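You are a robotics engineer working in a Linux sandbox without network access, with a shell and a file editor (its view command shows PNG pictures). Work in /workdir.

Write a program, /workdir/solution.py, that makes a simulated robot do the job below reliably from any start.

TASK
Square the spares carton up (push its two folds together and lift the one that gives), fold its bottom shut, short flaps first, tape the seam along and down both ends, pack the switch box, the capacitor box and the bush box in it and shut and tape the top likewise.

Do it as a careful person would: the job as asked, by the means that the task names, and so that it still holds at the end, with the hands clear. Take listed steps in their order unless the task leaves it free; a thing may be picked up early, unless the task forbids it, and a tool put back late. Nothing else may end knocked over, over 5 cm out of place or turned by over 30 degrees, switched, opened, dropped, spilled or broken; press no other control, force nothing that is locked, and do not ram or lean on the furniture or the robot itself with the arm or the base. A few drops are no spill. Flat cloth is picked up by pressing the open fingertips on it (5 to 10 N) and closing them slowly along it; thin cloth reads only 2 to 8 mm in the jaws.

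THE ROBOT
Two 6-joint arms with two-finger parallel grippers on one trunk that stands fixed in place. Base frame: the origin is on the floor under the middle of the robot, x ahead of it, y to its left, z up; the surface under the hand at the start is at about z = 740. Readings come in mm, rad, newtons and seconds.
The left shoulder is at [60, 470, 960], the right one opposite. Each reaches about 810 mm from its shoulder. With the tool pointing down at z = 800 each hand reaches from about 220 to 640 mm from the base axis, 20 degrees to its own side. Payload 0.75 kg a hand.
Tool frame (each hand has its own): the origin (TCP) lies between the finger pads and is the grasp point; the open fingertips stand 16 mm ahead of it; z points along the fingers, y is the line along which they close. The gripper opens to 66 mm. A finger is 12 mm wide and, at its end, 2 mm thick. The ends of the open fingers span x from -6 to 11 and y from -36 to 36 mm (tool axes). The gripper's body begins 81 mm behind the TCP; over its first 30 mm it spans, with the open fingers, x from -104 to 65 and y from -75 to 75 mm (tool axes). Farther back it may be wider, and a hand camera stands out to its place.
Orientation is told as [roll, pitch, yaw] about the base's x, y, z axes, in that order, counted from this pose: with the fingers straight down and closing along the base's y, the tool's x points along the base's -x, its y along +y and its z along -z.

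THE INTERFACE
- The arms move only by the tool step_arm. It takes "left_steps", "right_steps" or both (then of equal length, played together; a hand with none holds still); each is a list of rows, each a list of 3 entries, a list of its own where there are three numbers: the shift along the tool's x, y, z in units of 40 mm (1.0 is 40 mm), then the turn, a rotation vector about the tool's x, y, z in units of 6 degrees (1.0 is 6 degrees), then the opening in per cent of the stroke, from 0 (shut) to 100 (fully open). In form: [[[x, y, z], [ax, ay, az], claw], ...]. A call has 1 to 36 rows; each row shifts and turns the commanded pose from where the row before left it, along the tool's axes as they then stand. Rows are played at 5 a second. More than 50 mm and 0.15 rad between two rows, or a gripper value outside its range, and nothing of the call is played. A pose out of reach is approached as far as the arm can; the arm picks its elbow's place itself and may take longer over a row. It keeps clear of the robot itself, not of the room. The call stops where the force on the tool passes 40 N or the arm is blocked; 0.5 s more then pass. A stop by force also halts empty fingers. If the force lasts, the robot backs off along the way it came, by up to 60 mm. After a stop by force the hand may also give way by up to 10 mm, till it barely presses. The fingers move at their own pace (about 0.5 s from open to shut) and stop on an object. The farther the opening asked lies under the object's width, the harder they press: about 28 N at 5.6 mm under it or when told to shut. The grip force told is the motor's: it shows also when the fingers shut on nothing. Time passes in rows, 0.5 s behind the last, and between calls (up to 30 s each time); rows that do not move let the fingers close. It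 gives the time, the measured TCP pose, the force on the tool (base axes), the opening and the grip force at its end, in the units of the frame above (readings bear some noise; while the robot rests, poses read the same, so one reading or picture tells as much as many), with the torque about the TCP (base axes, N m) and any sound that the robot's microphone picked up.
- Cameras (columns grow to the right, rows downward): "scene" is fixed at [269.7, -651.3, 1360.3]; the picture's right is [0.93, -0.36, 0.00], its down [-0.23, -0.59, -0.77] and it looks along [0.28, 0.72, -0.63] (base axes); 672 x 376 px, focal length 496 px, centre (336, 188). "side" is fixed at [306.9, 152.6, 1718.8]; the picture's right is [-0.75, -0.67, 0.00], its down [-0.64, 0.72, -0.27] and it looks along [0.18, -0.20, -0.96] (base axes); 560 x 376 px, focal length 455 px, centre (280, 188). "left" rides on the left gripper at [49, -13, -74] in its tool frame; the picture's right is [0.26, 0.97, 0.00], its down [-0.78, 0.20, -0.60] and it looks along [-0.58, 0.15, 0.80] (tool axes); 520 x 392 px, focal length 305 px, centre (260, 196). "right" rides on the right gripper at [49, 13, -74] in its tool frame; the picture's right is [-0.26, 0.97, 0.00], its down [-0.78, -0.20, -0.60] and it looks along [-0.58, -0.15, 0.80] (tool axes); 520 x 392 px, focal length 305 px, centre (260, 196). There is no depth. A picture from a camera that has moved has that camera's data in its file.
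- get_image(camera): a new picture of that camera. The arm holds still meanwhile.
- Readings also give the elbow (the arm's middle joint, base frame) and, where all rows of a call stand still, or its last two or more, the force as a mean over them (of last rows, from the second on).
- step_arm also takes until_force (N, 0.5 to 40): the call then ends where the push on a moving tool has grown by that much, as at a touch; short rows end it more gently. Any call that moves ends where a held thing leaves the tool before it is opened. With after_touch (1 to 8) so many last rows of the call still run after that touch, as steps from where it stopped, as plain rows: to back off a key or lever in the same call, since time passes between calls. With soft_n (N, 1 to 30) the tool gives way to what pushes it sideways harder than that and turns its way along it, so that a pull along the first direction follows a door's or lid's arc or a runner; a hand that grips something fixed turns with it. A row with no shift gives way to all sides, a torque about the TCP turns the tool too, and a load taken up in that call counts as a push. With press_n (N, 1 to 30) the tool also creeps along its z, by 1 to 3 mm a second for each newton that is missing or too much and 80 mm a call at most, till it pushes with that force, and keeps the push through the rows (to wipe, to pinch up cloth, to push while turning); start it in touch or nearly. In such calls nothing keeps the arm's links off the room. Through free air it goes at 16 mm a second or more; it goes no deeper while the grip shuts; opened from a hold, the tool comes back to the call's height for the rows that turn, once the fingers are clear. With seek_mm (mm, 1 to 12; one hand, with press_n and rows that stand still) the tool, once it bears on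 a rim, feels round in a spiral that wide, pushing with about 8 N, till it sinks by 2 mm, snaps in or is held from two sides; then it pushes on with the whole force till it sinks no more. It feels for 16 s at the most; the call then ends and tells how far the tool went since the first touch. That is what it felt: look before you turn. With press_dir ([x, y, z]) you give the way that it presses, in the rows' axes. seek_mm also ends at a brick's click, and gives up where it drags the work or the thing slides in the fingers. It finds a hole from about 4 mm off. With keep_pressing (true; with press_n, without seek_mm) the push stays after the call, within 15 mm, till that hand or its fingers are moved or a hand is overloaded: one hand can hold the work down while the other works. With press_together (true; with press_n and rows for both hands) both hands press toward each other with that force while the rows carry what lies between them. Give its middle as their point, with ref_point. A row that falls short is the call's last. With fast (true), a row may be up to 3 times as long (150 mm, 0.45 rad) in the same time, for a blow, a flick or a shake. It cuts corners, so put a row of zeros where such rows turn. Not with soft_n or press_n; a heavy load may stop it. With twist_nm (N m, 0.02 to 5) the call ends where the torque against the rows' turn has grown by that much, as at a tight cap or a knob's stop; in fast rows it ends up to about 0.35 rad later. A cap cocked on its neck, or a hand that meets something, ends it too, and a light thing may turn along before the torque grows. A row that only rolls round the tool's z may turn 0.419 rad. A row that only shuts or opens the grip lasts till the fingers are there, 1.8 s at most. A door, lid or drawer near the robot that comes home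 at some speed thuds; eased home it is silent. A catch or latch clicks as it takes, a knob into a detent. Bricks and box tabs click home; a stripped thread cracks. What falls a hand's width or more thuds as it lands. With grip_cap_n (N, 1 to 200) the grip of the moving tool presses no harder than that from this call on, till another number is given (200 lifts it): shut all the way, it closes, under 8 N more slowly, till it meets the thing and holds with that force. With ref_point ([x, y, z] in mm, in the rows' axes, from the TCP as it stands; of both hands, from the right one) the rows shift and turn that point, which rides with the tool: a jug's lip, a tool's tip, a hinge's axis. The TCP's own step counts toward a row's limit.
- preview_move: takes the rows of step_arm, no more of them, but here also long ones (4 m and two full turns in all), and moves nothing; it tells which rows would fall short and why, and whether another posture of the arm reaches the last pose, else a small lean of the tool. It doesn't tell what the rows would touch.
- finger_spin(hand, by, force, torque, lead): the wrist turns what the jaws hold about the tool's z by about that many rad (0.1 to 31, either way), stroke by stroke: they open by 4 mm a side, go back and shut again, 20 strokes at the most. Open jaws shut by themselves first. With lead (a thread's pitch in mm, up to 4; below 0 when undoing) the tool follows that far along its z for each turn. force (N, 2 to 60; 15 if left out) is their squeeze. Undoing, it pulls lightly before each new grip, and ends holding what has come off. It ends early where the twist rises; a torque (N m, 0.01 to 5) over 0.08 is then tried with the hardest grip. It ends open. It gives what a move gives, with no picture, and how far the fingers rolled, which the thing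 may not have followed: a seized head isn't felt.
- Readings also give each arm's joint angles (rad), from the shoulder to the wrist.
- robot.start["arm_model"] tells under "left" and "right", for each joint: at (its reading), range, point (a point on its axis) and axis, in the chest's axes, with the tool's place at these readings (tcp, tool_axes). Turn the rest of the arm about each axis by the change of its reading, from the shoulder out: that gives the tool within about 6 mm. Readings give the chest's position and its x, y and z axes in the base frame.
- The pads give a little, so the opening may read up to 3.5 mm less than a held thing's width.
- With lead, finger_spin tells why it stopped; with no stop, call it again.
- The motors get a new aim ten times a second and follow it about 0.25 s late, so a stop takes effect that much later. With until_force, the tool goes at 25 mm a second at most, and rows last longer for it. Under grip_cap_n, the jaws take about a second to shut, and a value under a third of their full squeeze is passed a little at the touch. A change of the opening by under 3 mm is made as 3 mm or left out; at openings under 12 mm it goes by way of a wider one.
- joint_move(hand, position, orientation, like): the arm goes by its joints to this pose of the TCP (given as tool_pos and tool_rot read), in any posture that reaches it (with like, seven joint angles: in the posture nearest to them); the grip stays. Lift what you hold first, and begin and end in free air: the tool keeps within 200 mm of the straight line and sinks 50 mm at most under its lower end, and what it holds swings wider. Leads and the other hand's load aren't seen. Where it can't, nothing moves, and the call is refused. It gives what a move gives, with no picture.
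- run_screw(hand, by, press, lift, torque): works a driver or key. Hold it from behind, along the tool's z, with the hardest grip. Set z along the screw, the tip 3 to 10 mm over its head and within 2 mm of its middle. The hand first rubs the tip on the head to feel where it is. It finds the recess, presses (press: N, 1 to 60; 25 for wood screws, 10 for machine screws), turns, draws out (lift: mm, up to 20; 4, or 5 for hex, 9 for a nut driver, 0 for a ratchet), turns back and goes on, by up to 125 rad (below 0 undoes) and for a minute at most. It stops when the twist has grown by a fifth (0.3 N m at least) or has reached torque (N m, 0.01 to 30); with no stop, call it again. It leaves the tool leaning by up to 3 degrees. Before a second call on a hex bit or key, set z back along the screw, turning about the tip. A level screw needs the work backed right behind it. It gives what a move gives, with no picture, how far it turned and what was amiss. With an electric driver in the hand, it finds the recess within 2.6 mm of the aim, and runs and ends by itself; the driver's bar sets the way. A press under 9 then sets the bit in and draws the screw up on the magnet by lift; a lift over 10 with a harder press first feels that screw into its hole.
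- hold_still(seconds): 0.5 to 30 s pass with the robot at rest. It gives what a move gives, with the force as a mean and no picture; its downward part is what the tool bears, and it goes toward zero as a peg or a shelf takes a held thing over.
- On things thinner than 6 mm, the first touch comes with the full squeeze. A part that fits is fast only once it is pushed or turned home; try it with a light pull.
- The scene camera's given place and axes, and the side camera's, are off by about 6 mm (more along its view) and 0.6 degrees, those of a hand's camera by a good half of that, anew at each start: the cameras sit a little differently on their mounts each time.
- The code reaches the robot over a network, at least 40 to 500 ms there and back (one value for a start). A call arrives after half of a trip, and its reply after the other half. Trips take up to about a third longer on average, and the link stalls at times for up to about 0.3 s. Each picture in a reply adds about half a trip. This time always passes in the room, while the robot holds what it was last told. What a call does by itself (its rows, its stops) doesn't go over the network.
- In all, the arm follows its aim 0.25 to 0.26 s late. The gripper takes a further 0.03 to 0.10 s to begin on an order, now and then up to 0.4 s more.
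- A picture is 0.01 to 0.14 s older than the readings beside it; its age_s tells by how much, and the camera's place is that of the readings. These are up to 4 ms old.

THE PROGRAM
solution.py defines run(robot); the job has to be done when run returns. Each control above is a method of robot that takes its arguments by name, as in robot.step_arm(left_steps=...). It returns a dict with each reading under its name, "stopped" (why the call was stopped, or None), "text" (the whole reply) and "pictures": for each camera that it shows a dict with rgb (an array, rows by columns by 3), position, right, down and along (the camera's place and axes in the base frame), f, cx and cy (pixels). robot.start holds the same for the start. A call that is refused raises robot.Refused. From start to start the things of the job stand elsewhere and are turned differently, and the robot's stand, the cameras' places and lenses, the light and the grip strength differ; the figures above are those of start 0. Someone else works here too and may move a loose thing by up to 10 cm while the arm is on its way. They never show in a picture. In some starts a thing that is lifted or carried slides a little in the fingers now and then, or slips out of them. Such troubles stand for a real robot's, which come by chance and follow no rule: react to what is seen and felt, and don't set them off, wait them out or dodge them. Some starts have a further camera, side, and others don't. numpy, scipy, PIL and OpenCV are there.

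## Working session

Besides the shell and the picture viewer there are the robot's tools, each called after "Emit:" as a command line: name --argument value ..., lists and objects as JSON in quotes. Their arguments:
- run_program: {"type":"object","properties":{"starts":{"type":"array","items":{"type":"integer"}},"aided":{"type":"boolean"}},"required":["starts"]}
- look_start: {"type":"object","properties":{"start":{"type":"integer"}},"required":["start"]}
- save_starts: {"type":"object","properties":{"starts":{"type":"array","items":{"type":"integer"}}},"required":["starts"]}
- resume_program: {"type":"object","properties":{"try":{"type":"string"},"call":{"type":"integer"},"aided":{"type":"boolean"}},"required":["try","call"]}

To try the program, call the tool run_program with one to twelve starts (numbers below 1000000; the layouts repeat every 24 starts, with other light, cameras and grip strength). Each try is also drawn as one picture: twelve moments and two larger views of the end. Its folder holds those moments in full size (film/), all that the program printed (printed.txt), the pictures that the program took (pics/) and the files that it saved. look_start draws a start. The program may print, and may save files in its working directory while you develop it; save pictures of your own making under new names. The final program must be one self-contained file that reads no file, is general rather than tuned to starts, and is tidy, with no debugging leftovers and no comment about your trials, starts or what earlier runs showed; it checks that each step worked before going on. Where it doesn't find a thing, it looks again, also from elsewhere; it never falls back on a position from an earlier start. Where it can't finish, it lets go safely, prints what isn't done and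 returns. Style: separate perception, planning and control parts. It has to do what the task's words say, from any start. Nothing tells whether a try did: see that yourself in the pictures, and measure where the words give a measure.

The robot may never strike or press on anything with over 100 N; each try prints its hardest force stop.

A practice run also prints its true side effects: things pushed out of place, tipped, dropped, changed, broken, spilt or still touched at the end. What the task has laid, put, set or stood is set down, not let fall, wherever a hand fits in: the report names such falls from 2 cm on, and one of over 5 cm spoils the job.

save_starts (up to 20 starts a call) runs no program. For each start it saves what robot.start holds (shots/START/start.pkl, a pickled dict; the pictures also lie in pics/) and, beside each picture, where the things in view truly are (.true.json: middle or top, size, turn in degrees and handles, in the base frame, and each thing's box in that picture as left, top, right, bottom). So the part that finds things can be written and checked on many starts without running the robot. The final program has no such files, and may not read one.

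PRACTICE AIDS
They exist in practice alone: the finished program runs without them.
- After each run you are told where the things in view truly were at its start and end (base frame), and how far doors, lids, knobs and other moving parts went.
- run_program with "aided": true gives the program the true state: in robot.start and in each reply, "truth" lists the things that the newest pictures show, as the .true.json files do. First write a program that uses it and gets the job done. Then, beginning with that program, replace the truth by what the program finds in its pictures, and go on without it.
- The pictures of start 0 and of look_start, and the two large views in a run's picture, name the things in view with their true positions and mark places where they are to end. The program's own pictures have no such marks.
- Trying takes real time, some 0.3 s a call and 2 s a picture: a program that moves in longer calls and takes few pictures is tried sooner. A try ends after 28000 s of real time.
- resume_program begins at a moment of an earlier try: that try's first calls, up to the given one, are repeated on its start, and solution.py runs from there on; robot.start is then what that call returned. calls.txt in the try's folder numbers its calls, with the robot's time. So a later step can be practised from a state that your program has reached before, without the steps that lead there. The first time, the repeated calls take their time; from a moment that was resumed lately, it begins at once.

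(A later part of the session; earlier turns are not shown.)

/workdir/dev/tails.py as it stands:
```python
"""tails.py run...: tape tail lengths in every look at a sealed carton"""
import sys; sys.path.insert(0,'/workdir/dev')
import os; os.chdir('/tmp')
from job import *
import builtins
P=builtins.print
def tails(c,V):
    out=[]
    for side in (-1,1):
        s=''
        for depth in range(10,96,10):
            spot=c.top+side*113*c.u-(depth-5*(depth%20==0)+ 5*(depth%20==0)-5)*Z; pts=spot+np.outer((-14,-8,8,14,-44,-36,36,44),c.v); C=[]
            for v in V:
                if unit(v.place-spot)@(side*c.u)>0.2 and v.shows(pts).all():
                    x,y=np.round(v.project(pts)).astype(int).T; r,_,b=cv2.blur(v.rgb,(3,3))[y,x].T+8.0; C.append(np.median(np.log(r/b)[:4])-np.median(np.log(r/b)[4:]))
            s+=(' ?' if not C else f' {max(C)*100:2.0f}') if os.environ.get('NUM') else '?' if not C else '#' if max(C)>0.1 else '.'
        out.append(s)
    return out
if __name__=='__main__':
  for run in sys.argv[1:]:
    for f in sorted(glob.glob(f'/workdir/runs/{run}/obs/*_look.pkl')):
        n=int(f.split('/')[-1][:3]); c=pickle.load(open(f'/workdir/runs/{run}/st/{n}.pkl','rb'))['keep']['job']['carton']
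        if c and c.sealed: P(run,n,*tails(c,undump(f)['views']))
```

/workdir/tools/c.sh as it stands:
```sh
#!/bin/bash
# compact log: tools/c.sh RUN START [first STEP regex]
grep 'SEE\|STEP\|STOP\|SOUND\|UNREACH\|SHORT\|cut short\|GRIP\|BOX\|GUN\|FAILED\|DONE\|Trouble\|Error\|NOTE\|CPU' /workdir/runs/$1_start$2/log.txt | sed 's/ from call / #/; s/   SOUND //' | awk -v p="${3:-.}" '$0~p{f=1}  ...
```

Emit:
run_program --starts '[4,10,12,13,14,15,17,18]' --aided true

```text
start 4: the program ran to its end; ended at 1105 s after 466 calls; force stops 0; side effects: none; picture: runs/081_start4/film.png
truly, at the start (base frame, mm): switch box middle [514.0, 303.0, 762.0], turned -65.0 degrees; spares carton inside top [399.0, 8.0, 818.0], turned -72.0 degrees; capacitor box middle [357.0, 240.0, 761.0], turned -72.0 degrees; bush box middle [435.0, 272.0, 759.0], turned -68.0 degrees; spares carton left bottom flap middle [350.0, 29.0, 748.0], turned to 0.0 degrees (shut 90.0, open 0.0); spares carton front bottom flap middle [357.0, -5.0, 742.0], turned to 0.0 degrees (shut 90.0, open 0.0); spares tray middle [435.0, 272.0, 746.0], turned -68.0 degrees; spares carton back bottom flap middle [403.0, -148.0, 751.0], turned to 0.0 degrees (shut 90.0, open 0.0); spares carton left wall middle [429.0, 54.0, 748.0], turned to 2.0 degrees (shut 90.0, open 0.0); spares carton right bottom flap middle [418.0, -180.0, 744.0], turned to -0.0 degrees (shut 90.0, open 0.0); spares carton back wall middle [485.0, -122.0, 751.0], turned to 178.0 degrees (shut 90.0, open 0.0); spares carton right wall middle [496.0, -155.0, 744.0], turned to 2.0 degrees (shut 90.0, open 0.0); spares carton left top flap middle [507.0, 80.0, 748.0], turned to 0.0 degrees (shut 90.0,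 open 0.0); spares carton front top flap middle [522.0, 47.0, 742.0], turned to 0.0 degrees (shut 90.0, open 0.0); spares carton back top flap middle [568.0, -95.0, 751.0], turned to 0.0 degrees (shut 90.0, open 0.0)
truly, at the end (base frame, mm): spares carton middle [436.0, -43.0, 790.0], turned -35.0 degrees; red tape gun middle [460.0, -363.0, 771.0], turned 1.0 degrees; spares carton left top flap middle [332.0, -64.0, 834.0], turned to 90.0 degrees (shut 90.0, open 0.0); spares carton left wall middle [300.0, -42.0, 790.0], turned to 89.9 degrees (shut 90.0, open 0.0); spares carton right top flap middle [453.0, -148.0, 834.0], turned to 90.0 degrees (shut 90.0, open 0.0); spares carton right wall middle [484.0, -170.0, 790.0], turned to 89.9 degrees (shut 90.0, open 0.0); spares carton back top flap middle [370.0, -138.0, 838.0], turned to 90.1 degrees (shut 90.0, open 0.0); spares carton back wall middle [348.0, -169.0, 790.0], turned to 90.1 degrees (shut 90.0, open 0.0); spares carton front top flap middle [414.0, -74.0, 838.0], turned to 90.3 degrees (shut 90.0, open 0.0); blue work shorts middle [811.0, -487.0, 744.0], its own corners (two of the hem, then the upper outer ends) [[575.0, -311.0, 742.0], [571.0, -321.0, 748.0], [1050.0, -427.0, 751.0], [1052.0, -425.0, 744.0]], the middle of its top edge [1054.0, -624.0, 742.0], 52% lying open
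truly, parts that move: spares carton left bottom flap turns from 90 (shut) to 0 (open) degrees: 0 at the start, -1 to 134.2 on the way, 89.7 at the end; spares carton front bottom flap turns from 90 (shut) to 0 (open) degrees: 0 at the start, 0 to 90.3 on the way, 90 at the end; spares carton back bottom flap turns from 90 (shut) to 0 (open) degrees: 0 at the start, 0 to 90.3 on the way, 90 at the end; spares carton left wall turns from 90 (shut) to 0 (open) degrees: 2 at the start, 2 to 135 on the way, 89.9 at the end; spares carton right bottom flap turns from 90 (shut) to 0 (open) degrees: -0 at the start, -0.5 to 133.7 on the way, 89.7 at the end; spares carton back wall turns from 90 (shut) to 0 (open) degrees: 178 at the start, 45 to 178 on the way, 90.1 at the end; spares carton right wall turns from 90 (shut) to 0 (open) degrees: 2 at the start, 2 to 135 on the way, 89.9 at the end; spares carton left top flap turns from 90 (shut) to 0 (open) degrees: 0 at the start, -93.9 to 133.3 on the way, 90 at the end

start 10: the program ran to its end; ended at 885 s after 422 calls; force stops 0; side effects: none; picture: runs/081_start10/film.png
truly, at the start (base frame, mm): spares carton middle [412.0, 7.0, 742.0], turned -77.0 degrees; switch box middle [519.0, 239.0, 762.0], turned -101.0 degrees; spares carton inside top [371.0, -2.0, 818.0], turned -77.0 degrees; capacitor box middle [355.0, 282.0, 761.0], turned -108.0 degrees; bush box middle [437.0, 260.0, 759.0], turned -105.0 degrees; spares tray middle [437.0, 260.0, 746.0], turned -105.0 degrees; spares carton back bottom flap middle [361.0, -158.0, 751.0], turned to 0.0 degrees (shut 90.0, open 0.0); spares carton front bottom flap middle [328.0, -12.0, 742.0], turned to 0.0 degrees (shut 90.0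, open 0.0); spares carton back wall middle [445.0, -139.0, 751.0], turned to 178.0 degrees (shut 90.0, open 0.0); spares carton left bottom flap middle [324.0, 23.0, 748.0], turned to 0.0 degrees (shut 90.0, open 0.0); spares carton left wall middle [404.0, 42.0, 748.0], turned to 2.0 degrees (shut 90.0, open 0.0); spares carton back top flap middle [529.0, -120.0, 751.0], turned to 0.0 degrees (shut 90.0, open 0.0); spares carton front top flap middle [496.0, 27.0, 742.0], turned to 0.0 degrees (shut 90.0, open 0.0); spares carton left top flap middle [484.0, 60.0, 748.0], turned to 0.0 degrees (shut 90.0, open 0.0); red tape gun middle [437.0, -330.0, 769.0], turned -11.0 degrees
truly, at the end (base frame, mm): spares carton middle [440.0, -49.0, 790.0], turned -35.0 degrees; red tape gun middle [434.0, -324.0, 769.0], turned -11.0 degrees; spares carton left top flap middle [336.0, -70.0, 834.0], turned to 90.0 degrees (shut 90.0, open 0.0); spares carton left wall middle [304.0, -49.0, 790.0], turned to 89.9 degrees (shut 90.0, open 0.0); spares carton right top flap middle [457.0, -154.0, 834.0], turned to 90.0 degrees (shut 90.0, open 0.0); spares carton right wall middle [488.0, -176.0, 790.0], turned to 89.9 degrees (shut 90.0, open 0.0); spares carton back top flap middle [374.0, -144.0, 838.0], turned to 90.1 degrees (shut 90.0, open 0.0); spares carton back wall middle [353.0, -175.0, 790.0], turned to 90.1 degrees (shut 90.0, open 0.0); spares carton front top flap middle [418.0, -80.0, 838.0], turned to 90.3 degrees (shut 90.0, open 0.0); spares tray middle [437.0, 260.0, 746.0], turned -105.0 degrees
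truly, parts that move: spares carton back bottom flap turns from 90 (shut) to 0 (open) degrees: 0 at the start, 0 to 90.3 on the way, 90 at the end; spares carton front bottom flap turns from 90 (shut) to 0 (open) degrees: 0 at the start, 0 to 90.3 on the way, 90 at the end; spares carton back wall turns from 90 (shut) to 0 (open) degrees: 178 at the start, 45 to 178 on the way, 90.1 at the end; spares carton left bottom flap turns from 90 (shut) to 0 (open) degrees: 0 at the start, 0 to 135.1 on the way, 89.7 at the end; spares carton left wall turns from 90 (shut) to 0 (open) degrees: 2 at the start, 2 to 135 on the way, 89.9 at the end; spares carton back top flap turns from 90 (shut) to 0 (open) degrees: 0 at the start, -97.4 to 90.3 on the way, 90.1 at the end; spares carton front top flap turns from 90 (shut) to 0 (open) degrees: 0 at the start, -94.5 to 90.3 on the way, 90.3 at the end; spares carton left top flap turns from 90 (shut) to 0 (open) degrees: 0 at the start, -96.8 to 133.4 on the way, 90 at the end

start 12: the program ran to its end; ended at 1147 s after 497 calls; force stops 0; side effects: none; picture: runs/081_start12/film.png
truly, at the start (base frame, mm): switch box middle [522.0, 276.0, 762.0], turned -83.0 degrees; spares carton inside top [403.0, 46.0, 818.0], turned -115.0 degrees; capacitor box middle [352.0, 266.0, 761.0], turned -90.0 degrees; bush box middle [437.0, 271.0, 759.0], turned -87.0 degrees; spares carton back bottom flap middle [301.0, -72.0, 751.0], turned to 0.0 degrees (shut 90.0, open 0.0); spares carton back wall middle [379.0, -108.0, 751.0], turned to 178.0 degrees (shut 90.0, open 0.0); spares carton front bottom flap middle [363.0, 64.0, 742.0], turned to 0.0 degrees (shut 90.0, open 0.0); spares carton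 left bottom flap middle [381.0, 94.0, 748.0], turned to 0.0 degrees (shut 90.0, open 0.0); spares carton back top flap middle [458.0, -144.0, 751.0], turned to 0.0 degrees (shut 90.0, open 0.0); spares carton left wall middle [456.0, 60.0, 748.0], turned to 2.0 degrees (shut 90.0, open 0.0); spares carton front top flap middle [520.0, -8.0, 742.0], turned to 0.0 degrees (shut 90.0, open 0.0); spares tray middle [437.0, 271.0, 746.0], turned -87.0 degrees; spares carton left top flap middle [531.0, 26.0, 748.0], turned to 0.0 degrees (shut 90.0, open 0.0); red tape gun middle [436.0, -342.0, 769.0], turned 3.0 degrees; leaflet middle [769.0, -49.0, 873.0], turned -75.0 degrees
truly, at the end (base frame, mm): spares carton middle [434.0, -53.0, 790.0], turned -35.0 degrees; red tape gun middle [425.0, -341.0, 769.0], turned 3.0 degrees; spares carton left top flap middle [330.0, -74.0, 834.0], turned to 90.0 degrees (shut 90.0, open 0.0); spares carton left wall middle [298.0, -52.0, 790.0], turned to 89.9 degrees (shut 90.0, open 0.0); spares carton right top flap middle [450.0, -159.0, 834.0], turned to 90.0 degrees (shut 90.0, open 0.0); spares carton right wall middle [482.0, -181.0, 790.0], turned to 89.9 degrees (shut 90.0, open 0.0); spares carton back top flap middle [368.0, -148.0, 838.0], turned to 90.2 degrees (shut 90.0, open 0.0); spares carton back wall middle [346.0, -179.0, 790.0], turned to 90.1 degrees (shut 90.0, open 0.0); spares carton front top flap middle [412.0, -85.0, 838.0], turned to 90.3 degrees (shut 90.0, open 0.0)
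truly, parts that move: spares carton back bottom flap turns from 90 (shut) to 0 (open) degrees: 0 at the start, 0 to 90.3 on the way, 90 at the end; spares carton back wall turns from 90 (shut) to 0 (open) degrees: 178 at the start, 45 to 178 on the way, 90.1 at the end; spares carton front bottom flap turns from 90 (shut) to 0 (open) degrees: 0 at the start, 0 to 90.3 on the way, 90 at the end; spares carton left bottom flap turns from 90 (shut) to 0 (open) degrees: 0 at the start, 0 to 135 on the way, 89.7 at the end; spares carton back top flap turns from 90 (shut) to 0 (open) degrees: 0 at the start, -94.2 to 90.3 on the way, 90.2 at the end; spares carton left wall turns from 90 (shut) to 0 (open) degrees: 2 at the start, 2 to 135 on the way, 89.9 at the end; spares carton front top flap turns from 90 (shut) to 0 (open) degrees: 0 at the start, -94.5 to 90.3 on the way, 90.3 at the end; spares carton left top flap turns from 90 (shut) to 0 (open) degrees: 0 at the start, -98 to 133.3 on the way, 90 at the end

start 13: the program ran to its end; ended at 917 s after 435 calls; force stops 0; side effects: none; picture: runs/081_start13/film.png
truly, at the start (base frame, mm): spares carton middle [477.0, 3.0, 742.0], turned -87.0 degrees; switch box middle [538.0, 262.0, 762.0], turned -97.0 degrees; spares carton inside top [435.0, 1.0, 818.0], turned -87.0 degrees; capacitor box middle [370.0, 292.0, 761.0], turned -103.0 degrees; bush box middle [454.0, 277.0, 759.0], turned -100.0 degrees; spares carton left bottom flap middle [393.0, 33.0, 748.0], turned to 0.0 degrees (shut 90.0, open 0.0); spares carton front bottom flap middle [391.0, -2.0, 742.0], turned to 0.0 degrees (shut 90.0, open 0.0); spares tray middle [454.0, 277.0, 746.0], turned -100.0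 degrees; spares carton back bottom flap middle [399.0, -152.0, 751.0], turned to 0.0 degrees (shut 90.0, open 0.0); spares carton left wall middle [475.0, 38.0, 748.0], turned to 2.0 degrees (shut 90.0, open 0.0); spares carton back wall middle [485.0, -147.0, 751.0], turned to 178.0 degrees (shut 90.0, open 0.0); spares carton left top flap middle [558.0, 42.0, 748.0], turned to 0.0 degrees (shut 90.0, open 0.0); spares carton front top flap middle [563.0, 7.0, 742.0], turned to 0.0 degrees (shut 90.0, open 0.0); spares carton back top flap middle [571.0, -142.0, 751.0], turned to 0.0 degrees (shut 90.0, open 0.0)
truly, at the end (base frame, mm): spares carton middle [435.0, -46.0, 790.0], turned -35.0 degrees; red tape gun middle [428.0, -367.0, 769.0], turned 2.0 degrees; spares carton left top flap middle [330.0, -67.0, 834.0], turned to 90.0 degrees (shut 90.0, open 0.0); spares carton left wall middle [299.0, -45.0, 790.0], turned to 89.9 degrees (shut 90.0, open 0.0); spares carton right top flap middle [451.0, -151.0, 834.0], turned to 90.0 degrees (shut 90.0, open 0.0); spares carton right wall middle [483.0, -173.0, 790.0], turned to 89.9 degrees (shut 90.0, open 0.0); spares carton back top flap middle [369.0, -141.0, 838.0], turned to 90.2 degrees (shut 90.0, open 0.0); spares carton back wall middle [347.0, -172.0, 790.0], turned to 90.1 degrees (shut 90.0, open 0.0); spares carton front top flap middle [413.0, -77.0, 838.0], turned to 90.3 degrees (shut 90.0, open 0.0)
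truly, parts that move: spares carton left bottom flap turns from 90 (shut) to 0 (open) degrees: 0 at the start, -1.2 to 134.5 on the way, 89.7 at the end; spares carton front bottom flap turns from 90 (shut) to 0 (open) degrees: 0 at the start, 0 to 90.3 on the way, 90 at the end; spares carton back bottom flap turns from 90 (shut) to 0 (open) degrees: 0 at the start, 0 to 90.3 on the way, 90 at the end; spares carton left wall turns from 90 (shut) to 0 (open) degrees: 2 at the start, 2 to 135.1 on the way, 89.9 at the end; spares carton back wall turns from 90 (shut) to 0 (open) degrees: 178 at the start, 45 to 178 on the way, 90.1 at the end; spares carton left top flap turns from 90 (shut) to 0 (open) degrees: 0 at the start, -96.4 to 133.4 on the way, 90 at the end; spares carton front top flap turns from 90 (shut) to 0 (open) degrees: 0 at the start, -92.8 to 90.3 on the way, 90.3 at the end; spares carton back top flap turns from 90 (shut) to 0 (open) degrees: 0 at the start, -103.7 to 90.3 on the way, 90.2 at the end

start 14: the program ran to its end; ended at 890 s after 432 calls; force stops 0; side effects: none; picture: runs/081_start14/film.png
truly, at the start (base frame, mm): spares carton middle [423.0, 14.0, 742.0], turned -104.0 degrees; switch box middle [542.0, 263.0, 762.0], turned -109.0 degrees; spares carton inside top [382.0, 24.0, 818.0], turned -104.0 degrees; capacitor box middle [385.0, 328.0, 761.0], turned -116.0 degrees; bush box middle [463.0, 295.0, 759.0], turned -113.0 degrees; spares tray middle [463.0, 295.0, 746.0], turned -113.0 degrees; spares carton back bottom flap middle [303.0, -111.0, 751.0], turned to 0.0 degrees (shut 90.0, open 0.0); spares carton front bottom flap middle [339.0, 35.0, 742.0], turned to 0.0 degrees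 (shut 90.0, open 0.0); spares carton left bottom flap middle [352.0, 68.0, 748.0], turned to 0.0 degrees (shut 90.0, open 0.0); spares carton back wall middle [387.0, -132.0, 751.0], turned to 178.0 degrees (shut 90.0, open 0.0); spares carton left wall middle [432.0, 48.0, 748.0], turned to 2.0 degrees (shut 90.0, open 0.0); spares carton back top flap middle [470.0, -153.0, 751.0], turned to 0.0 degrees (shut 90.0, open 0.0); spares carton left top flap middle [512.0, 28.0, 748.0], turned to 0.0 degrees (shut 90.0, open 0.0); spares carton front top flap middle [507.0, -7.0, 742.0], turned to 0.0 degrees (shut 90.0, open 0.0)
truly, at the end (base frame, mm): spares carton middle [425.0, -41.0, 790.0], turned -35.0 degrees; red tape gun middle [436.0, -353.0, 769.0], turned -1.0 degrees; spares carton left top flap middle [320.0, -62.0, 834.0], turned to 90.0 degrees (shut 90.0, open 0.0); spares carton left wall middle [289.0, -40.0, 790.0], turned to 90.0 degrees (shut 90.0, open 0.0); spares carton right top flap middle [441.0, -146.0, 834.0], turned to 90.0 degrees (shut 90.0, open 0.0); spares carton right wall middle [472.0, -168.0, 790.0], turned to 90.0 degrees (shut 90.0, open 0.0); spares carton back top flap middle [358.0, -136.0, 838.0], turned to 90.2 degrees (shut 90.0, open 0.0); spares carton back wall middle [336.0, -167.0, 790.0], turned to 90.0 degrees (shut 90.0, open 0.0); spares carton front top flap middle [403.0, -72.0, 838.0], turned to 90.3 degrees (shut 90.0, open 0.0)
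truly, parts that move: spares carton back bottom flap turns from 90 (shut) to 0 (open) degrees: 0 at the start, 0 to 90.3 on the way, 90 at the end; spares carton front bottom flap turns from 90 (shut) to 0 (open) degrees: 0 at the start, 0 to 90.3 on the way, 90 at the end; spares carton left bottom flap turns from 90 (shut) to 0 (open) degrees: 0 at the start, -0.4 to 134.4 on the way, 89.7 at the end; spares carton back wall turns from 90 (shut) to 0 (open) degrees: 178 at the start, 45 to 178 on the way, 90 at the end; spares carton left wall turns from 90 (shut) to 0 (open) degrees: 2 at the start, 2 to 135.1 on the way, 90 at the end; spares carton back top flap turns from 90 (shut) to 0 (open) degrees: 0 at the start, -96.6 to 90.3 on the way, 90.2 at the end; spares carton left top flap turns from 90 (shut) to 0 (open) degrees: 0 at the start, -98.8 to 133.3 on the way, 90 at the end; spares carton front top flap turns from 90 (shut) to 0 (open) degrees: 0 at the start, -96.2 to 90.3 on the way, 90.3 at the end

start 15: the program ran to its end; ended at 1055 s after 453 calls; force stops 0; side effects: none; picture: runs/081_start15/film.png
truly, at the start (base frame, mm): spares carton middle [413.0, 21.0, 742.0], turned -98.0 degrees; switch box middle [585.0, 260.0, 762.0], turned -97.0 degrees; spares carton inside top [371.0, 26.0, 818.0], turned -98.0 degrees; capacitor box middle [418.0, 289.0, 761.0], turned -103.0 degrees; bush box middle [501.0, 274.0, 759.0], turned -100.0 degrees; spares carton back bottom flap middle [306.0, -116.0, 751.0], turned to 0.0 degrees (shut 90.0, open 0.0); spares carton back wall middle [391.0, -128.0, 751.0], turned to 178.0 degrees (shut 90.0, open 0.0); spares carton right bottom flap middle [305.0, -151.0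, 744.0], turned to -0.0 degrees (shut 90.0, open 0.0); spares tray middle [501.0, 274.0, 746.0], turned -100.0 degrees; spares carton right wall middle [386.0, -163.0, 744.0], turned to 2.0 degrees (shut 90.0, open 0.0); spares carton front bottom flap middle [327.0, 33.0, 742.0], turned to 0.0 degrees (shut 90.0, open 0.0); spares carton left bottom flap middle [336.0, 67.0, 748.0], turned to 0.0 degrees (shut 90.0, open 0.0); spares carton back top flap middle [477.0, -140.0, 751.0], turned to 0.0 degrees (shut 90.0, open 0.0); spares carton left wall middle [418.0, 55.0, 748.0], turned to 2.0 degrees (shut 90.0, open 0.0); spares carton right top flap middle [468.0, -174.0, 744.0], turned to -0.0 degrees (shut 90.0, open 0.0); spares carton front top flap middle [498.0, 8.0, 742.0], turned to 0.0 degrees (shut 90.0, open 0.0)
truly, at the end (base frame, mm): spares carton middle [431.0, -44.0, 790.0], turned -34.0 degrees; red tape gun middle [437.0, -350.0, 769.0], turned -6.0 degrees; spares carton left top flap middle [327.0, -67.0, 834.0], turned to 90.0 degrees (shut 90.0, open 0.0); spares carton left wall middle [295.0, -46.0, 790.0], turned to 90.0 degrees (shut 90.0, open 0.0); spares carton right top flap middle [450.0, -148.0, 834.0], turned to 90.0 degrees (shut 90.0, open 0.0); spares carton right wall middle [482.0, -170.0, 790.0], turned to 90.0 degrees (shut 90.0, open 0.0); spares carton back top flap middle [367.0, -140.0, 838.0], turned to 90.1 degrees (shut 90.0, open 0.0); spares carton back wall middle [346.0, -172.0, 790.0], turned to 90.0 degrees (shut 90.0, open 0.0); spares carton front top flap middle [410.0, -76.0, 838.0], turned to 90.3 degrees (shut 90.0, open 0.0); leaflet middle [724.0, -62.0, 873.0], turned -90.0 degrees
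truly, parts that move: spares carton back bottom flap turns from 90 (shut) to 0 (open) degrees: 0 at the start, -0.7 to 90.3 on the way, 90 at the end; spares carton back wall turns from 90 (shut) to 0 (open) degrees: 178 at the start, 45 to 178 on the way, 90 at the end; spares carton right bottom flap turns from 90 (shut) to 0 (open) degrees: -0 at the start, -0.5 to 133.7 on the way, 89.7 at the end; spares carton right wall turns from 90 (shut) to 0 (open) degrees: 2 at the start, 2 to 135 on the way, 90 at the end; spares carton front bottom flap turns from 90 (shut) to 0 (open) degrees: 0 at the start, -0.6 to 90.3 on the way, 90 at the end; spares carton left bottom flap turns from 90 (shut) to 0 (open) degrees: 0 at the start, -0.9 to 134.7 on the way, 89.7 at the end; spares carton back top flap turns from 90 (shut) to 0 (open) degrees: 0 at the start, -101.6 to 90.3 on the way, 90.1 at the end; spares carton left wall turns from 90 (shut) to 0 (open) degrees: 2 at the start, 2 to 135 on the way, 90 at the end

start 17: the program ran to its end; ended at 910 s after 423 calls; force stops 0; side effects: none; picture: runs/081_start17/film.png
truly, at the start (base frame, mm): spares carton middle [445.0, 20.0, 742.0], turned -78.0 degrees; switch box middle [513.0, 260.0, 762.0], turned -82.0 degrees; spares carton inside top [404.0, 12.0, 818.0], turned -78.0 degrees; capacitor box middle [343.0, 247.0, 761.0], turned -89.0 degrees; bush box middle [428.0, 254.0, 759.0], turned -85.0 degrees; spares carton back bottom flap middle [390.0, -144.0, 751.0], turned to 0.0 degrees (shut 90.0, open 0.0); spares carton front bottom flap middle [360.0, 3.0, 742.0], turned to 0.0 degrees (shut 90.0, open 0.0); spares carton left bottom flap middle [357.0, 38.0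, 748.0], turned to 0.0 degrees (shut 90.0, open 0.0); spares carton back wall middle [475.0, -127.0, 751.0], turned to 178.0 degrees (shut 90.0, open 0.0); spares tray middle [428.0, 254.0, 746.0], turned -85.0 degrees; spares carton left wall middle [438.0, 55.0, 748.0], turned to 2.0 degrees (shut 90.0, open 0.0); spares carton back top flap middle [559.0, -109.0, 751.0], turned to 0.0 degrees (shut 90.0, open 0.0); red tape gun middle [427.0, -307.0, 769.0], turned -4.0 degrees; spares carton right top flap middle [563.0, -145.0, 744.0], turned to -0.0 degrees (shut 90.0, open 0.0); spares carton front top flap middle [529.0, 37.0, 742.0], turned to 0.0 degrees (shut 90.0, open 0.0); spares carton left top flap middle [519.0, 71.0, 748.0], turned to 0.0 degrees (shut 90.0, open 0.0)
truly, at the end (base frame, mm): spares carton middle [429.0, -40.0, 790.0], turned -33.0 degrees; red tape gun middle [426.0, -303.0, 769.0], turned -4.0 degrees; spares carton left top flap middle [325.0, -64.0, 834.0], turned to 90.0 degrees (shut 90.0, open 0.0); spares carton left wall middle [293.0, -43.0, 790.0], turned to 90.0 degrees (shut 90.0, open 0.0); spares carton right top flap middle [449.0, -145.0, 834.0], turned to 90.0 degrees (shut 90.0, open 0.0); spares carton right wall middle [481.0, -166.0, 790.0], turned to 90.0 degrees (shut 90.0, open 0.0); spares carton back top flap middle [366.0, -137.0, 838.0], turned to 89.8 degrees (shut 90.0, open 0.0); spares carton back wall middle [345.0, -169.0, 790.0], turned to 90.0 degrees (shut 90.0, open 0.0); spares carton front top flap middle [408.0, -72.0, 838.0], turned to 90.3 degrees (shut 90.0, open 0.0); spares tray middle [428.0, 254.0, 746.0], turned -85.0 degrees
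truly, parts that move: spares carton back bottom flap turns from 90 (shut) to 0 (open) degrees: 0 at the start, 0 to 90.3 on the way, 90 at the end; spares carton front bottom flap turns from 90 (shut) to 0 (open) degrees: 0 at the start, 0 to 90.3 on the way, 90 at the end; spares carton left bottom flap turns from 90 (shut) to 0 (open) degrees: 0 at the start, -0.6 to 134.3 on the way, 89.7 at the end; spares carton back wall turns from 90 (shut) to 0 (open) degrees: 178 at the start, 45 to 178 on the way, 90 at the end; spares carton left wall turns from 90 (shut) to 0 (open) degrees: 2 at the start, 2 to 135 on the way, 90 at the end; spares carton back top flap turns from 90 (shut) to 0 (open) degrees: 0 at the start, -96.8 to 90.3 on the way, 89.8 at the end; spares carton right top flap turns from 90 (shut) to 0 (open) degrees: -0 at the start, -98.7 to 134.5 on the way, 90 at the end; spares carton front top flap turns from 90 (shut) to 0 (open) degrees: 0 at the start, -94.2 to 90.3 on the way, 90.3 at the end

start 18: the program ran to its end; ended at 300 s after 153 calls; force stops 1, the hardest at 49 N; side effects: none; picture: runs/081_start18/film.png
truly, at the start (base frame, mm): switch box middle [529.0, 293.0, 762.0], turned -101.0 degrees; spares carton inside top [399.0, 36.0, 818.0], turned -112.0 degrees; capacitor box middle [364.0, 336.0, 761.0], turned -108.0 degrees; bush box middle [447.0, 315.0, 759.0], turned -105.0 degrees; spares carton back bottom flap middle [302.0, -87.0, 751.0], turned to 0.0 degrees (shut 90.0, open 0.0); spares carton back wall middle [383.0, -119.0, 751.0], turned to 178.0 degrees (shut 90.0, open 0.0); spares tray middle [447.0, 315.0, 746.0], turned -105.0 degrees; spares carton front bottom flap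 middle [357.0, 52.0, 742.0], turned to 0.0 degrees (shut 90.0, open 0.0); spares carton back top flap middle [463.0, -150.0, 751.0], turned to 0.0 degrees (shut 90.0, open 0.0); spares carton left bottom flap middle [374.0, 84.0, 748.0], turned to 0.0 degrees (shut 90.0, open 0.0); spares carton left wall middle [451.0, 53.0, 748.0], turned to 2.0 degrees (shut 90.0, open 0.0); spares carton front top flap middle [518.0, -11.0, 742.0], turned to 0.0 degrees (shut 90.0, open 0.0); spares carton left top flap middle [527.0, 23.0, 748.0], turned to 0.0 degrees (shut 90.0, open 0.0); leaflet middle [706.0, -72.0, 873.0], turned -98.0 degrees; red tape gun middle [433.0, -399.0, 769.0], turned 2.0 degrees
truly, at the end (base frame, mm): spares carton middle [377.0, -150.0, 742.0], turned -90.0 degrees; switch box middle [529.0, 293.0, 762.0], turned -101.0 degrees; capacitor box middle [364.0, 336.0, 761.0], turned -108.0 degrees; bush box middle [447.0, 315.0, 759.0], turned -105.0 degrees; spares carton back bottom flap middle [291.0, -149.0, 895.0], turned to 0.0 degrees (shut 90.0, open 0.0); spares carton right bottom flap middle [295.0, -261.0, 819.0], turned to -0.0 degrees (shut 90.0, open 0.0); spares carton back wall middle [377.0, -149.0, 895.0], turned to 89.4 degrees (shut 90.0, open 0.0); spares carton right wall middle [377.0, -261.0, 819.0], turned to 90.6 degrees (shut 90.0, open 0.0); spares carton left wall middle [377.0, -38.0, 819.0], turned to 90.6 degrees (shut 90.0, open 0.0); spares carton left bottom flap middle [295.0, -38.0, 819.0], turned to 0.0 degrees (shut 90.0, open 0.0); spares carton left top flap middle [460.0, -38.0, 819.0], turned to 0.0 degrees (shut 90.0, open 0.0); spares carton back top flap middle [463.0, -149.0, 895.0], turned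 to 0.0 degrees (shut 90.0, open 0.0); spares carton right top flap middle [459.0, -261.0, 819.0], turned to 0.1 degrees (shut 90.0, open 0.0); spares carton front bottom flap middle [291.0, -150.0, 742.0], turned to 0.6 degrees (shut 90.0, open 0.0); red tape gun middle [433.0, -399.0, 769.0], turned 2.0 degrees; spares tray middle [447.0, 315.0, 746.0], turned -105.0 degrees
truly, parts that move: spares carton back bottom flap turns from 90 (shut) to 0 (open) degrees: 0 at the start, 0 to 0 on the way, 0 at the end; spares carton back wall turns from 90 (shut) to 0 (open) degrees: 178 at the start, 45 to 178 on the way, 89.4 at the end; spares carton front bottom flap turns from 90 (shut) to 0 (open) degrees: 0 at the start, 0 to 0.6 on the way, 0.6 at the end; spares carton back top flap turns from 90 (shut) to 0 (open) degrees: 0 at the start, 0 to 0 on the way, 0 at the end; spares carton left bottom flap turns from 90 (shut) to 0 (open) degrees: 0 at the start, 0 to 0 on the way, 0 at the end; spares carton left wall turns from 90 (shut) to 0 (open) degrees: 2 at the start, 2 to 135 on the way, 90.6 at the end; spares carton front top flap turns from 90 (shut) to 0 (open) degrees: 0 at the start, 0 to 0.4 on the way, 0.4 at the end; spares carton left top flap turns from 90 (shut) to 0 (open) degrees: 0 at the start, 0 to 0 on the way, 0 at the end
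```

```bash
cd /workdir; tools/c.sh 081 18 | head -60; for s in 4 10 12 13 14 15 17; do echo "== $s"; tools/c.sh 081 $s | grep -v "^STEP\|^SEE\|heard: rip\|^BOX\|^GRIP\|^GUN" | cut -c1-120 | head -20;  grep -c STEP runs/081_start$s/log.txt; done; cd dev; python3 tails.py 081_start{4,10,12,13,14,15,17}
```

```text
      2 GUN [566 -446] 1.5 0.33 snag -28 err [-4 -1]
BOX switch box [520 293 778] 79 0.42 err [2 0 -2] 0
BOX capacitor box [357 336 777] 72 0.46 err [3 1 -1] -1
BOX bush box [439 315 773] 76 0.47 err [2 0 -1] 0
STEP draw the flat carton near #31 t39
SEE flat [401 -33] -0.3 0.87
STEP open the carton #46 t82
SEE [452 -41] yaw 0.3 lying sh 34.5 [0 0 0 0]   L0.20 err [0 1 -1 0] [0 0 0 0]
STEP square the carton #64 t112
   UNREACH 74 right [452 -8 867] [-30 -35 -57] 11.8 room 0.03 [0.9 1.2 0.4 0.  1.7 0.9]
   STOPPED stopped in row 15 (right hand): the force on the tool passed its limit at 49 N (the readings are from after the stop); the commanded pose i
  cut short: stopped in row 15 (right hand): the force on the tool passed its limit at 49 N (the readings are from after the stop); the commanded pose
   UNREACH 75 right [449 -31 871] [-3 -4 -8] 1.6 room 0.05 [0.8 1.1 0.4 0.  1.7 0.9]
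   UNREACH 76 right [448 -32 975] [-69 -77 -116] 33.7 room 0.04 [0.8 1.2 0.4 0.  2.2 0.9]
SEE [368 -148] yaw 0.0 lying sh 90.1 [0 0 0 0]   L0.18 err [-2 3 0 -1] [0 0 0 0]
STEP stand the carton up #81 t148
   UNREACH 83 right [215 -259 862] [0 0 0] 0.1 room 0.05 [ 1.8  0.5  2.6 -1.4  1.4  3. ]
   SHORT left hand out of reach, approached as far as the arm can: row 4 (row 4: the arm would meet the robot's body; short by 18.0 mm and 0.0 rad)
  cut short: a pose is out of reach
SEE [369 -153] yaw 0.0 lying sh 91.6 [0 0 0 0]   L0.19 err [-1 -2 0 1] [0 0 0 0]
STEP stand the carton up #90 t172
   UNREACH 92 right [215 -262 862] [0 0 0] 0.1 room 0.04 [ 1.8  0.5  2.6 -1.4  1.4  3.1]
   SHORT left hand out of reach, approached as far as the arm can: row 4 (row 4: the arm would meet the robot's body; short by 13.0 mm and 0.0 rad)
  cut short: a pose is out of reach
SEE [368 -153] yaw 0.4 lying sh 91.7 [0 0 0 0]   L0.19 err [-2 -2 0 1] [0 0 0 0]
STEP stand the carton up #99 t189
   UNREACH 101 right [215 -263 862] [0 0 0] 0.1 room 0.03 [ 1.8  0.5  2.6 -1.4  1.4  3.1]
   SHORT left hand out of reach, approached as far as the arm can: row 4 (row 4: the arm would meet the robot's body; short by 10.0 mm and 0.0 rad)
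  cut short: a pose is out of reach
SEE [368 -153] yaw 0.3 lying sh 91.9 [0 0 0 0]   L0.19 err [-2 -3 0 1] [0 0 0 0]
STEP stand the carton up #108 t208
   UNREACH 110 right [215 -263 862] [0 0 0] 0.1 room 0.03 [ 1.8  0.5  2.6 -1.4  1.4  3.1]
   SHORT left hand out of reach, approached as far as the arm can: row 4 (row 4: the arm would meet the robot's body; short by 11.0 mm and 0.0 rad)
  cut short: a pose is out of reach
SEE [368 -153] yaw 0.3 lying sh 91.9 [0 0 0 0]   L0.19 err [-2 -3 0 1] [0 0 0 0]
STEP stand the carton up #117 t226
   UNREACH 119 right [215 -263 862] [0 0 0] 0.1 room 0.03 [ 1.8  0.5  2.6 -1.4  1.4  3.1]
   SHORT left hand out of reach, approached as far as the arm can: row 4 (row 4: the arm would meet the robot's body; short by 13.0 mm and 0.0 rad)
  cut short: a pose is out of reach
SEE [368 -153] yaw 0.4 lying sh 91.8 [0 0 0 0]   L0.19 err [-2 -3 0 1] [0 0 0 0]
STEP stand the carton up #126 t244
   UNREACH 128 right [215 -263 862] [0 0 0] 0.1 room 0.03 [ 1.8  0.5  2.6 -1.4  1.4  3.1]
   SHORT left hand out of reach, approached as far as the arm can: row 4 (row 4: the arm would meet the robot's body; short by 10.0 mm and 0.0 rad)
  cut short: a pose is out of reach
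SEE [368 -153] yaw 0.2 lying sh 91.8 [0 0 0 0]   L0.19 err [-2 -2 0 1] [0 0 0 0]
STEP stand the carton up #135 t263
   UNREACH 137 right [215 -263 862] [0 0 0] 0.1 room 0.04 [ 1.8  0.5  2.6 -1.4  1.4  3.1]
   SHORT left hand out of reach, approached as far as the arm can: row 4 (row 4: the arm would meet the robot's body; short by 13.0 mm and 0.0 rad)
  cut short: a pose is out of reach
SEE [368 -153] yaw 0.2 lying sh 91.8 [0 0 0 0]   L0.19 err [-2 -2 0 1] [0 0 0 0]
STEP stand the carton up #144 t282
   UNREACH 146 right [215 -263 862] [0 0 0] 0.1 room 0.04 [ 1.8  0.5  2.6 -1.4  1.4  3.1]
   SHORT left hand out of reach, approached as far as the arm can: row 4 (row 4: the arm would meet the robot's body; short by 11.0 mm and 0.0 rad)
  cut short: a pose is out of reach
SEE [368 -153] yaw 0.3 lying sh 91.8 [0 0 0 0]   L0.19 err [-2 -2 0 1] [0 0 0 0]
STEP stand the carton up #153 t300
FAILED Traceback (most recent call last):
    work_through(S,W); print('DONE',f"t{b.r['t']:.0f}")
    raise Trouble(f"could not {name}")
dbg.Trouble: could not stand the carton up
== 4
      2 GUN [608 -414] 0.9 0.31 snag 7 err [1 1]
  cut short: the tape gun was moved
  cut short: the tape gun was moved
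   STOPPED stopped in row 3 (right hand): the held thing left the tool; the commanded pose is now the measured one
heard: snap
   SHORT right hand out of reach, approached as far as the arm can: row 13 (row 13: the arm can't take that pose from th
heard: snap, rip
heard: snap
DONE t1103
CPU 212 MB 306
23
== 10
      2 GUN [561 -405] -10.5 0.31 snag -36 err [1 -1]
heard: snap
heard: snap, rip
heard: snap
DONE t884
CPU 191 MB 312
20
== 12
      2 GUN [582 -376] 4.0 0.3 snag -22 err [-3 -1]
heard: snap, rip, rip, rip
heard: snap
heard: snap
  cut short: the capacitor box is not square in the jaws
  cut short: the capacitor box was moved
heard: snap, rip
heard: snap
DONE t1146
CPU 216 MB 319
23
== 13
      2 GUN [580 -416] 1.5 0.3 snag -18 err [1 -2]
heard: snap
  cut short: the switch box was moved
heard: snap, rip
heard: snap
DONE t916
CPU 184 MB 312
21
== 14
      2 GUN [596 -407] -0.7 0.32 snag -11 err [-1 1]
   UNREACH 74 right [451 -17 867] [-11 -13 -26] 4.7 room 0.05 [0.9 1.1 0.4 0.  1.7 0.8]
heard: snap
  cut short: the switch box was moved
heard: snap, rip
heard: snap
DONE t889
CPU 178 MB 311
21
== 15
      2 GUN [563 -427] -6.8 0.31 snag -37 err [2 1]
heard: snap
  cut short: the capacitor box is not square in the jaws
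  cut short: the capacitor box was moved
  cut short: the bush box was moved
heard: snap, rip
heard: snap
DONE t1054
CPU 200 MB 304
23
== 17
      2 GUN [563 -371] -4.6 0.27 snag -37 err [3 0]
heard: snap
heard: snap, rip
heard: snap
DONE t909
CPU 182 MB 301
20
081_start4 241 ######... #######..
081_start4 255 ######... ######...
081_start4 466 ######### #########
081_start10 198 ######... #######..
081_start10 212 #######.. ######...
081_start10 422 ######### #########
081_start12 201 ######... ######...
081_start12 251 ######... ######...
081_start12 265 ######... #######..
081_start12 497 ######### #########
081_start13 201 ######... ######...
081_start13 215 #######.. ######...
081_start13 435 ######### #########
081_start14 198 ######... ######...
081_start14 212 ######... #######..
081_start14 432 ######### #########
081_start15 197 ######... #######..
081_start15 211 #######.. ######...
081_start15 453 ######### #########
081_start17 199 #######.. ####.....
081_start17 213 ######... ####.....
081_start17 423 ######### ####..###
```

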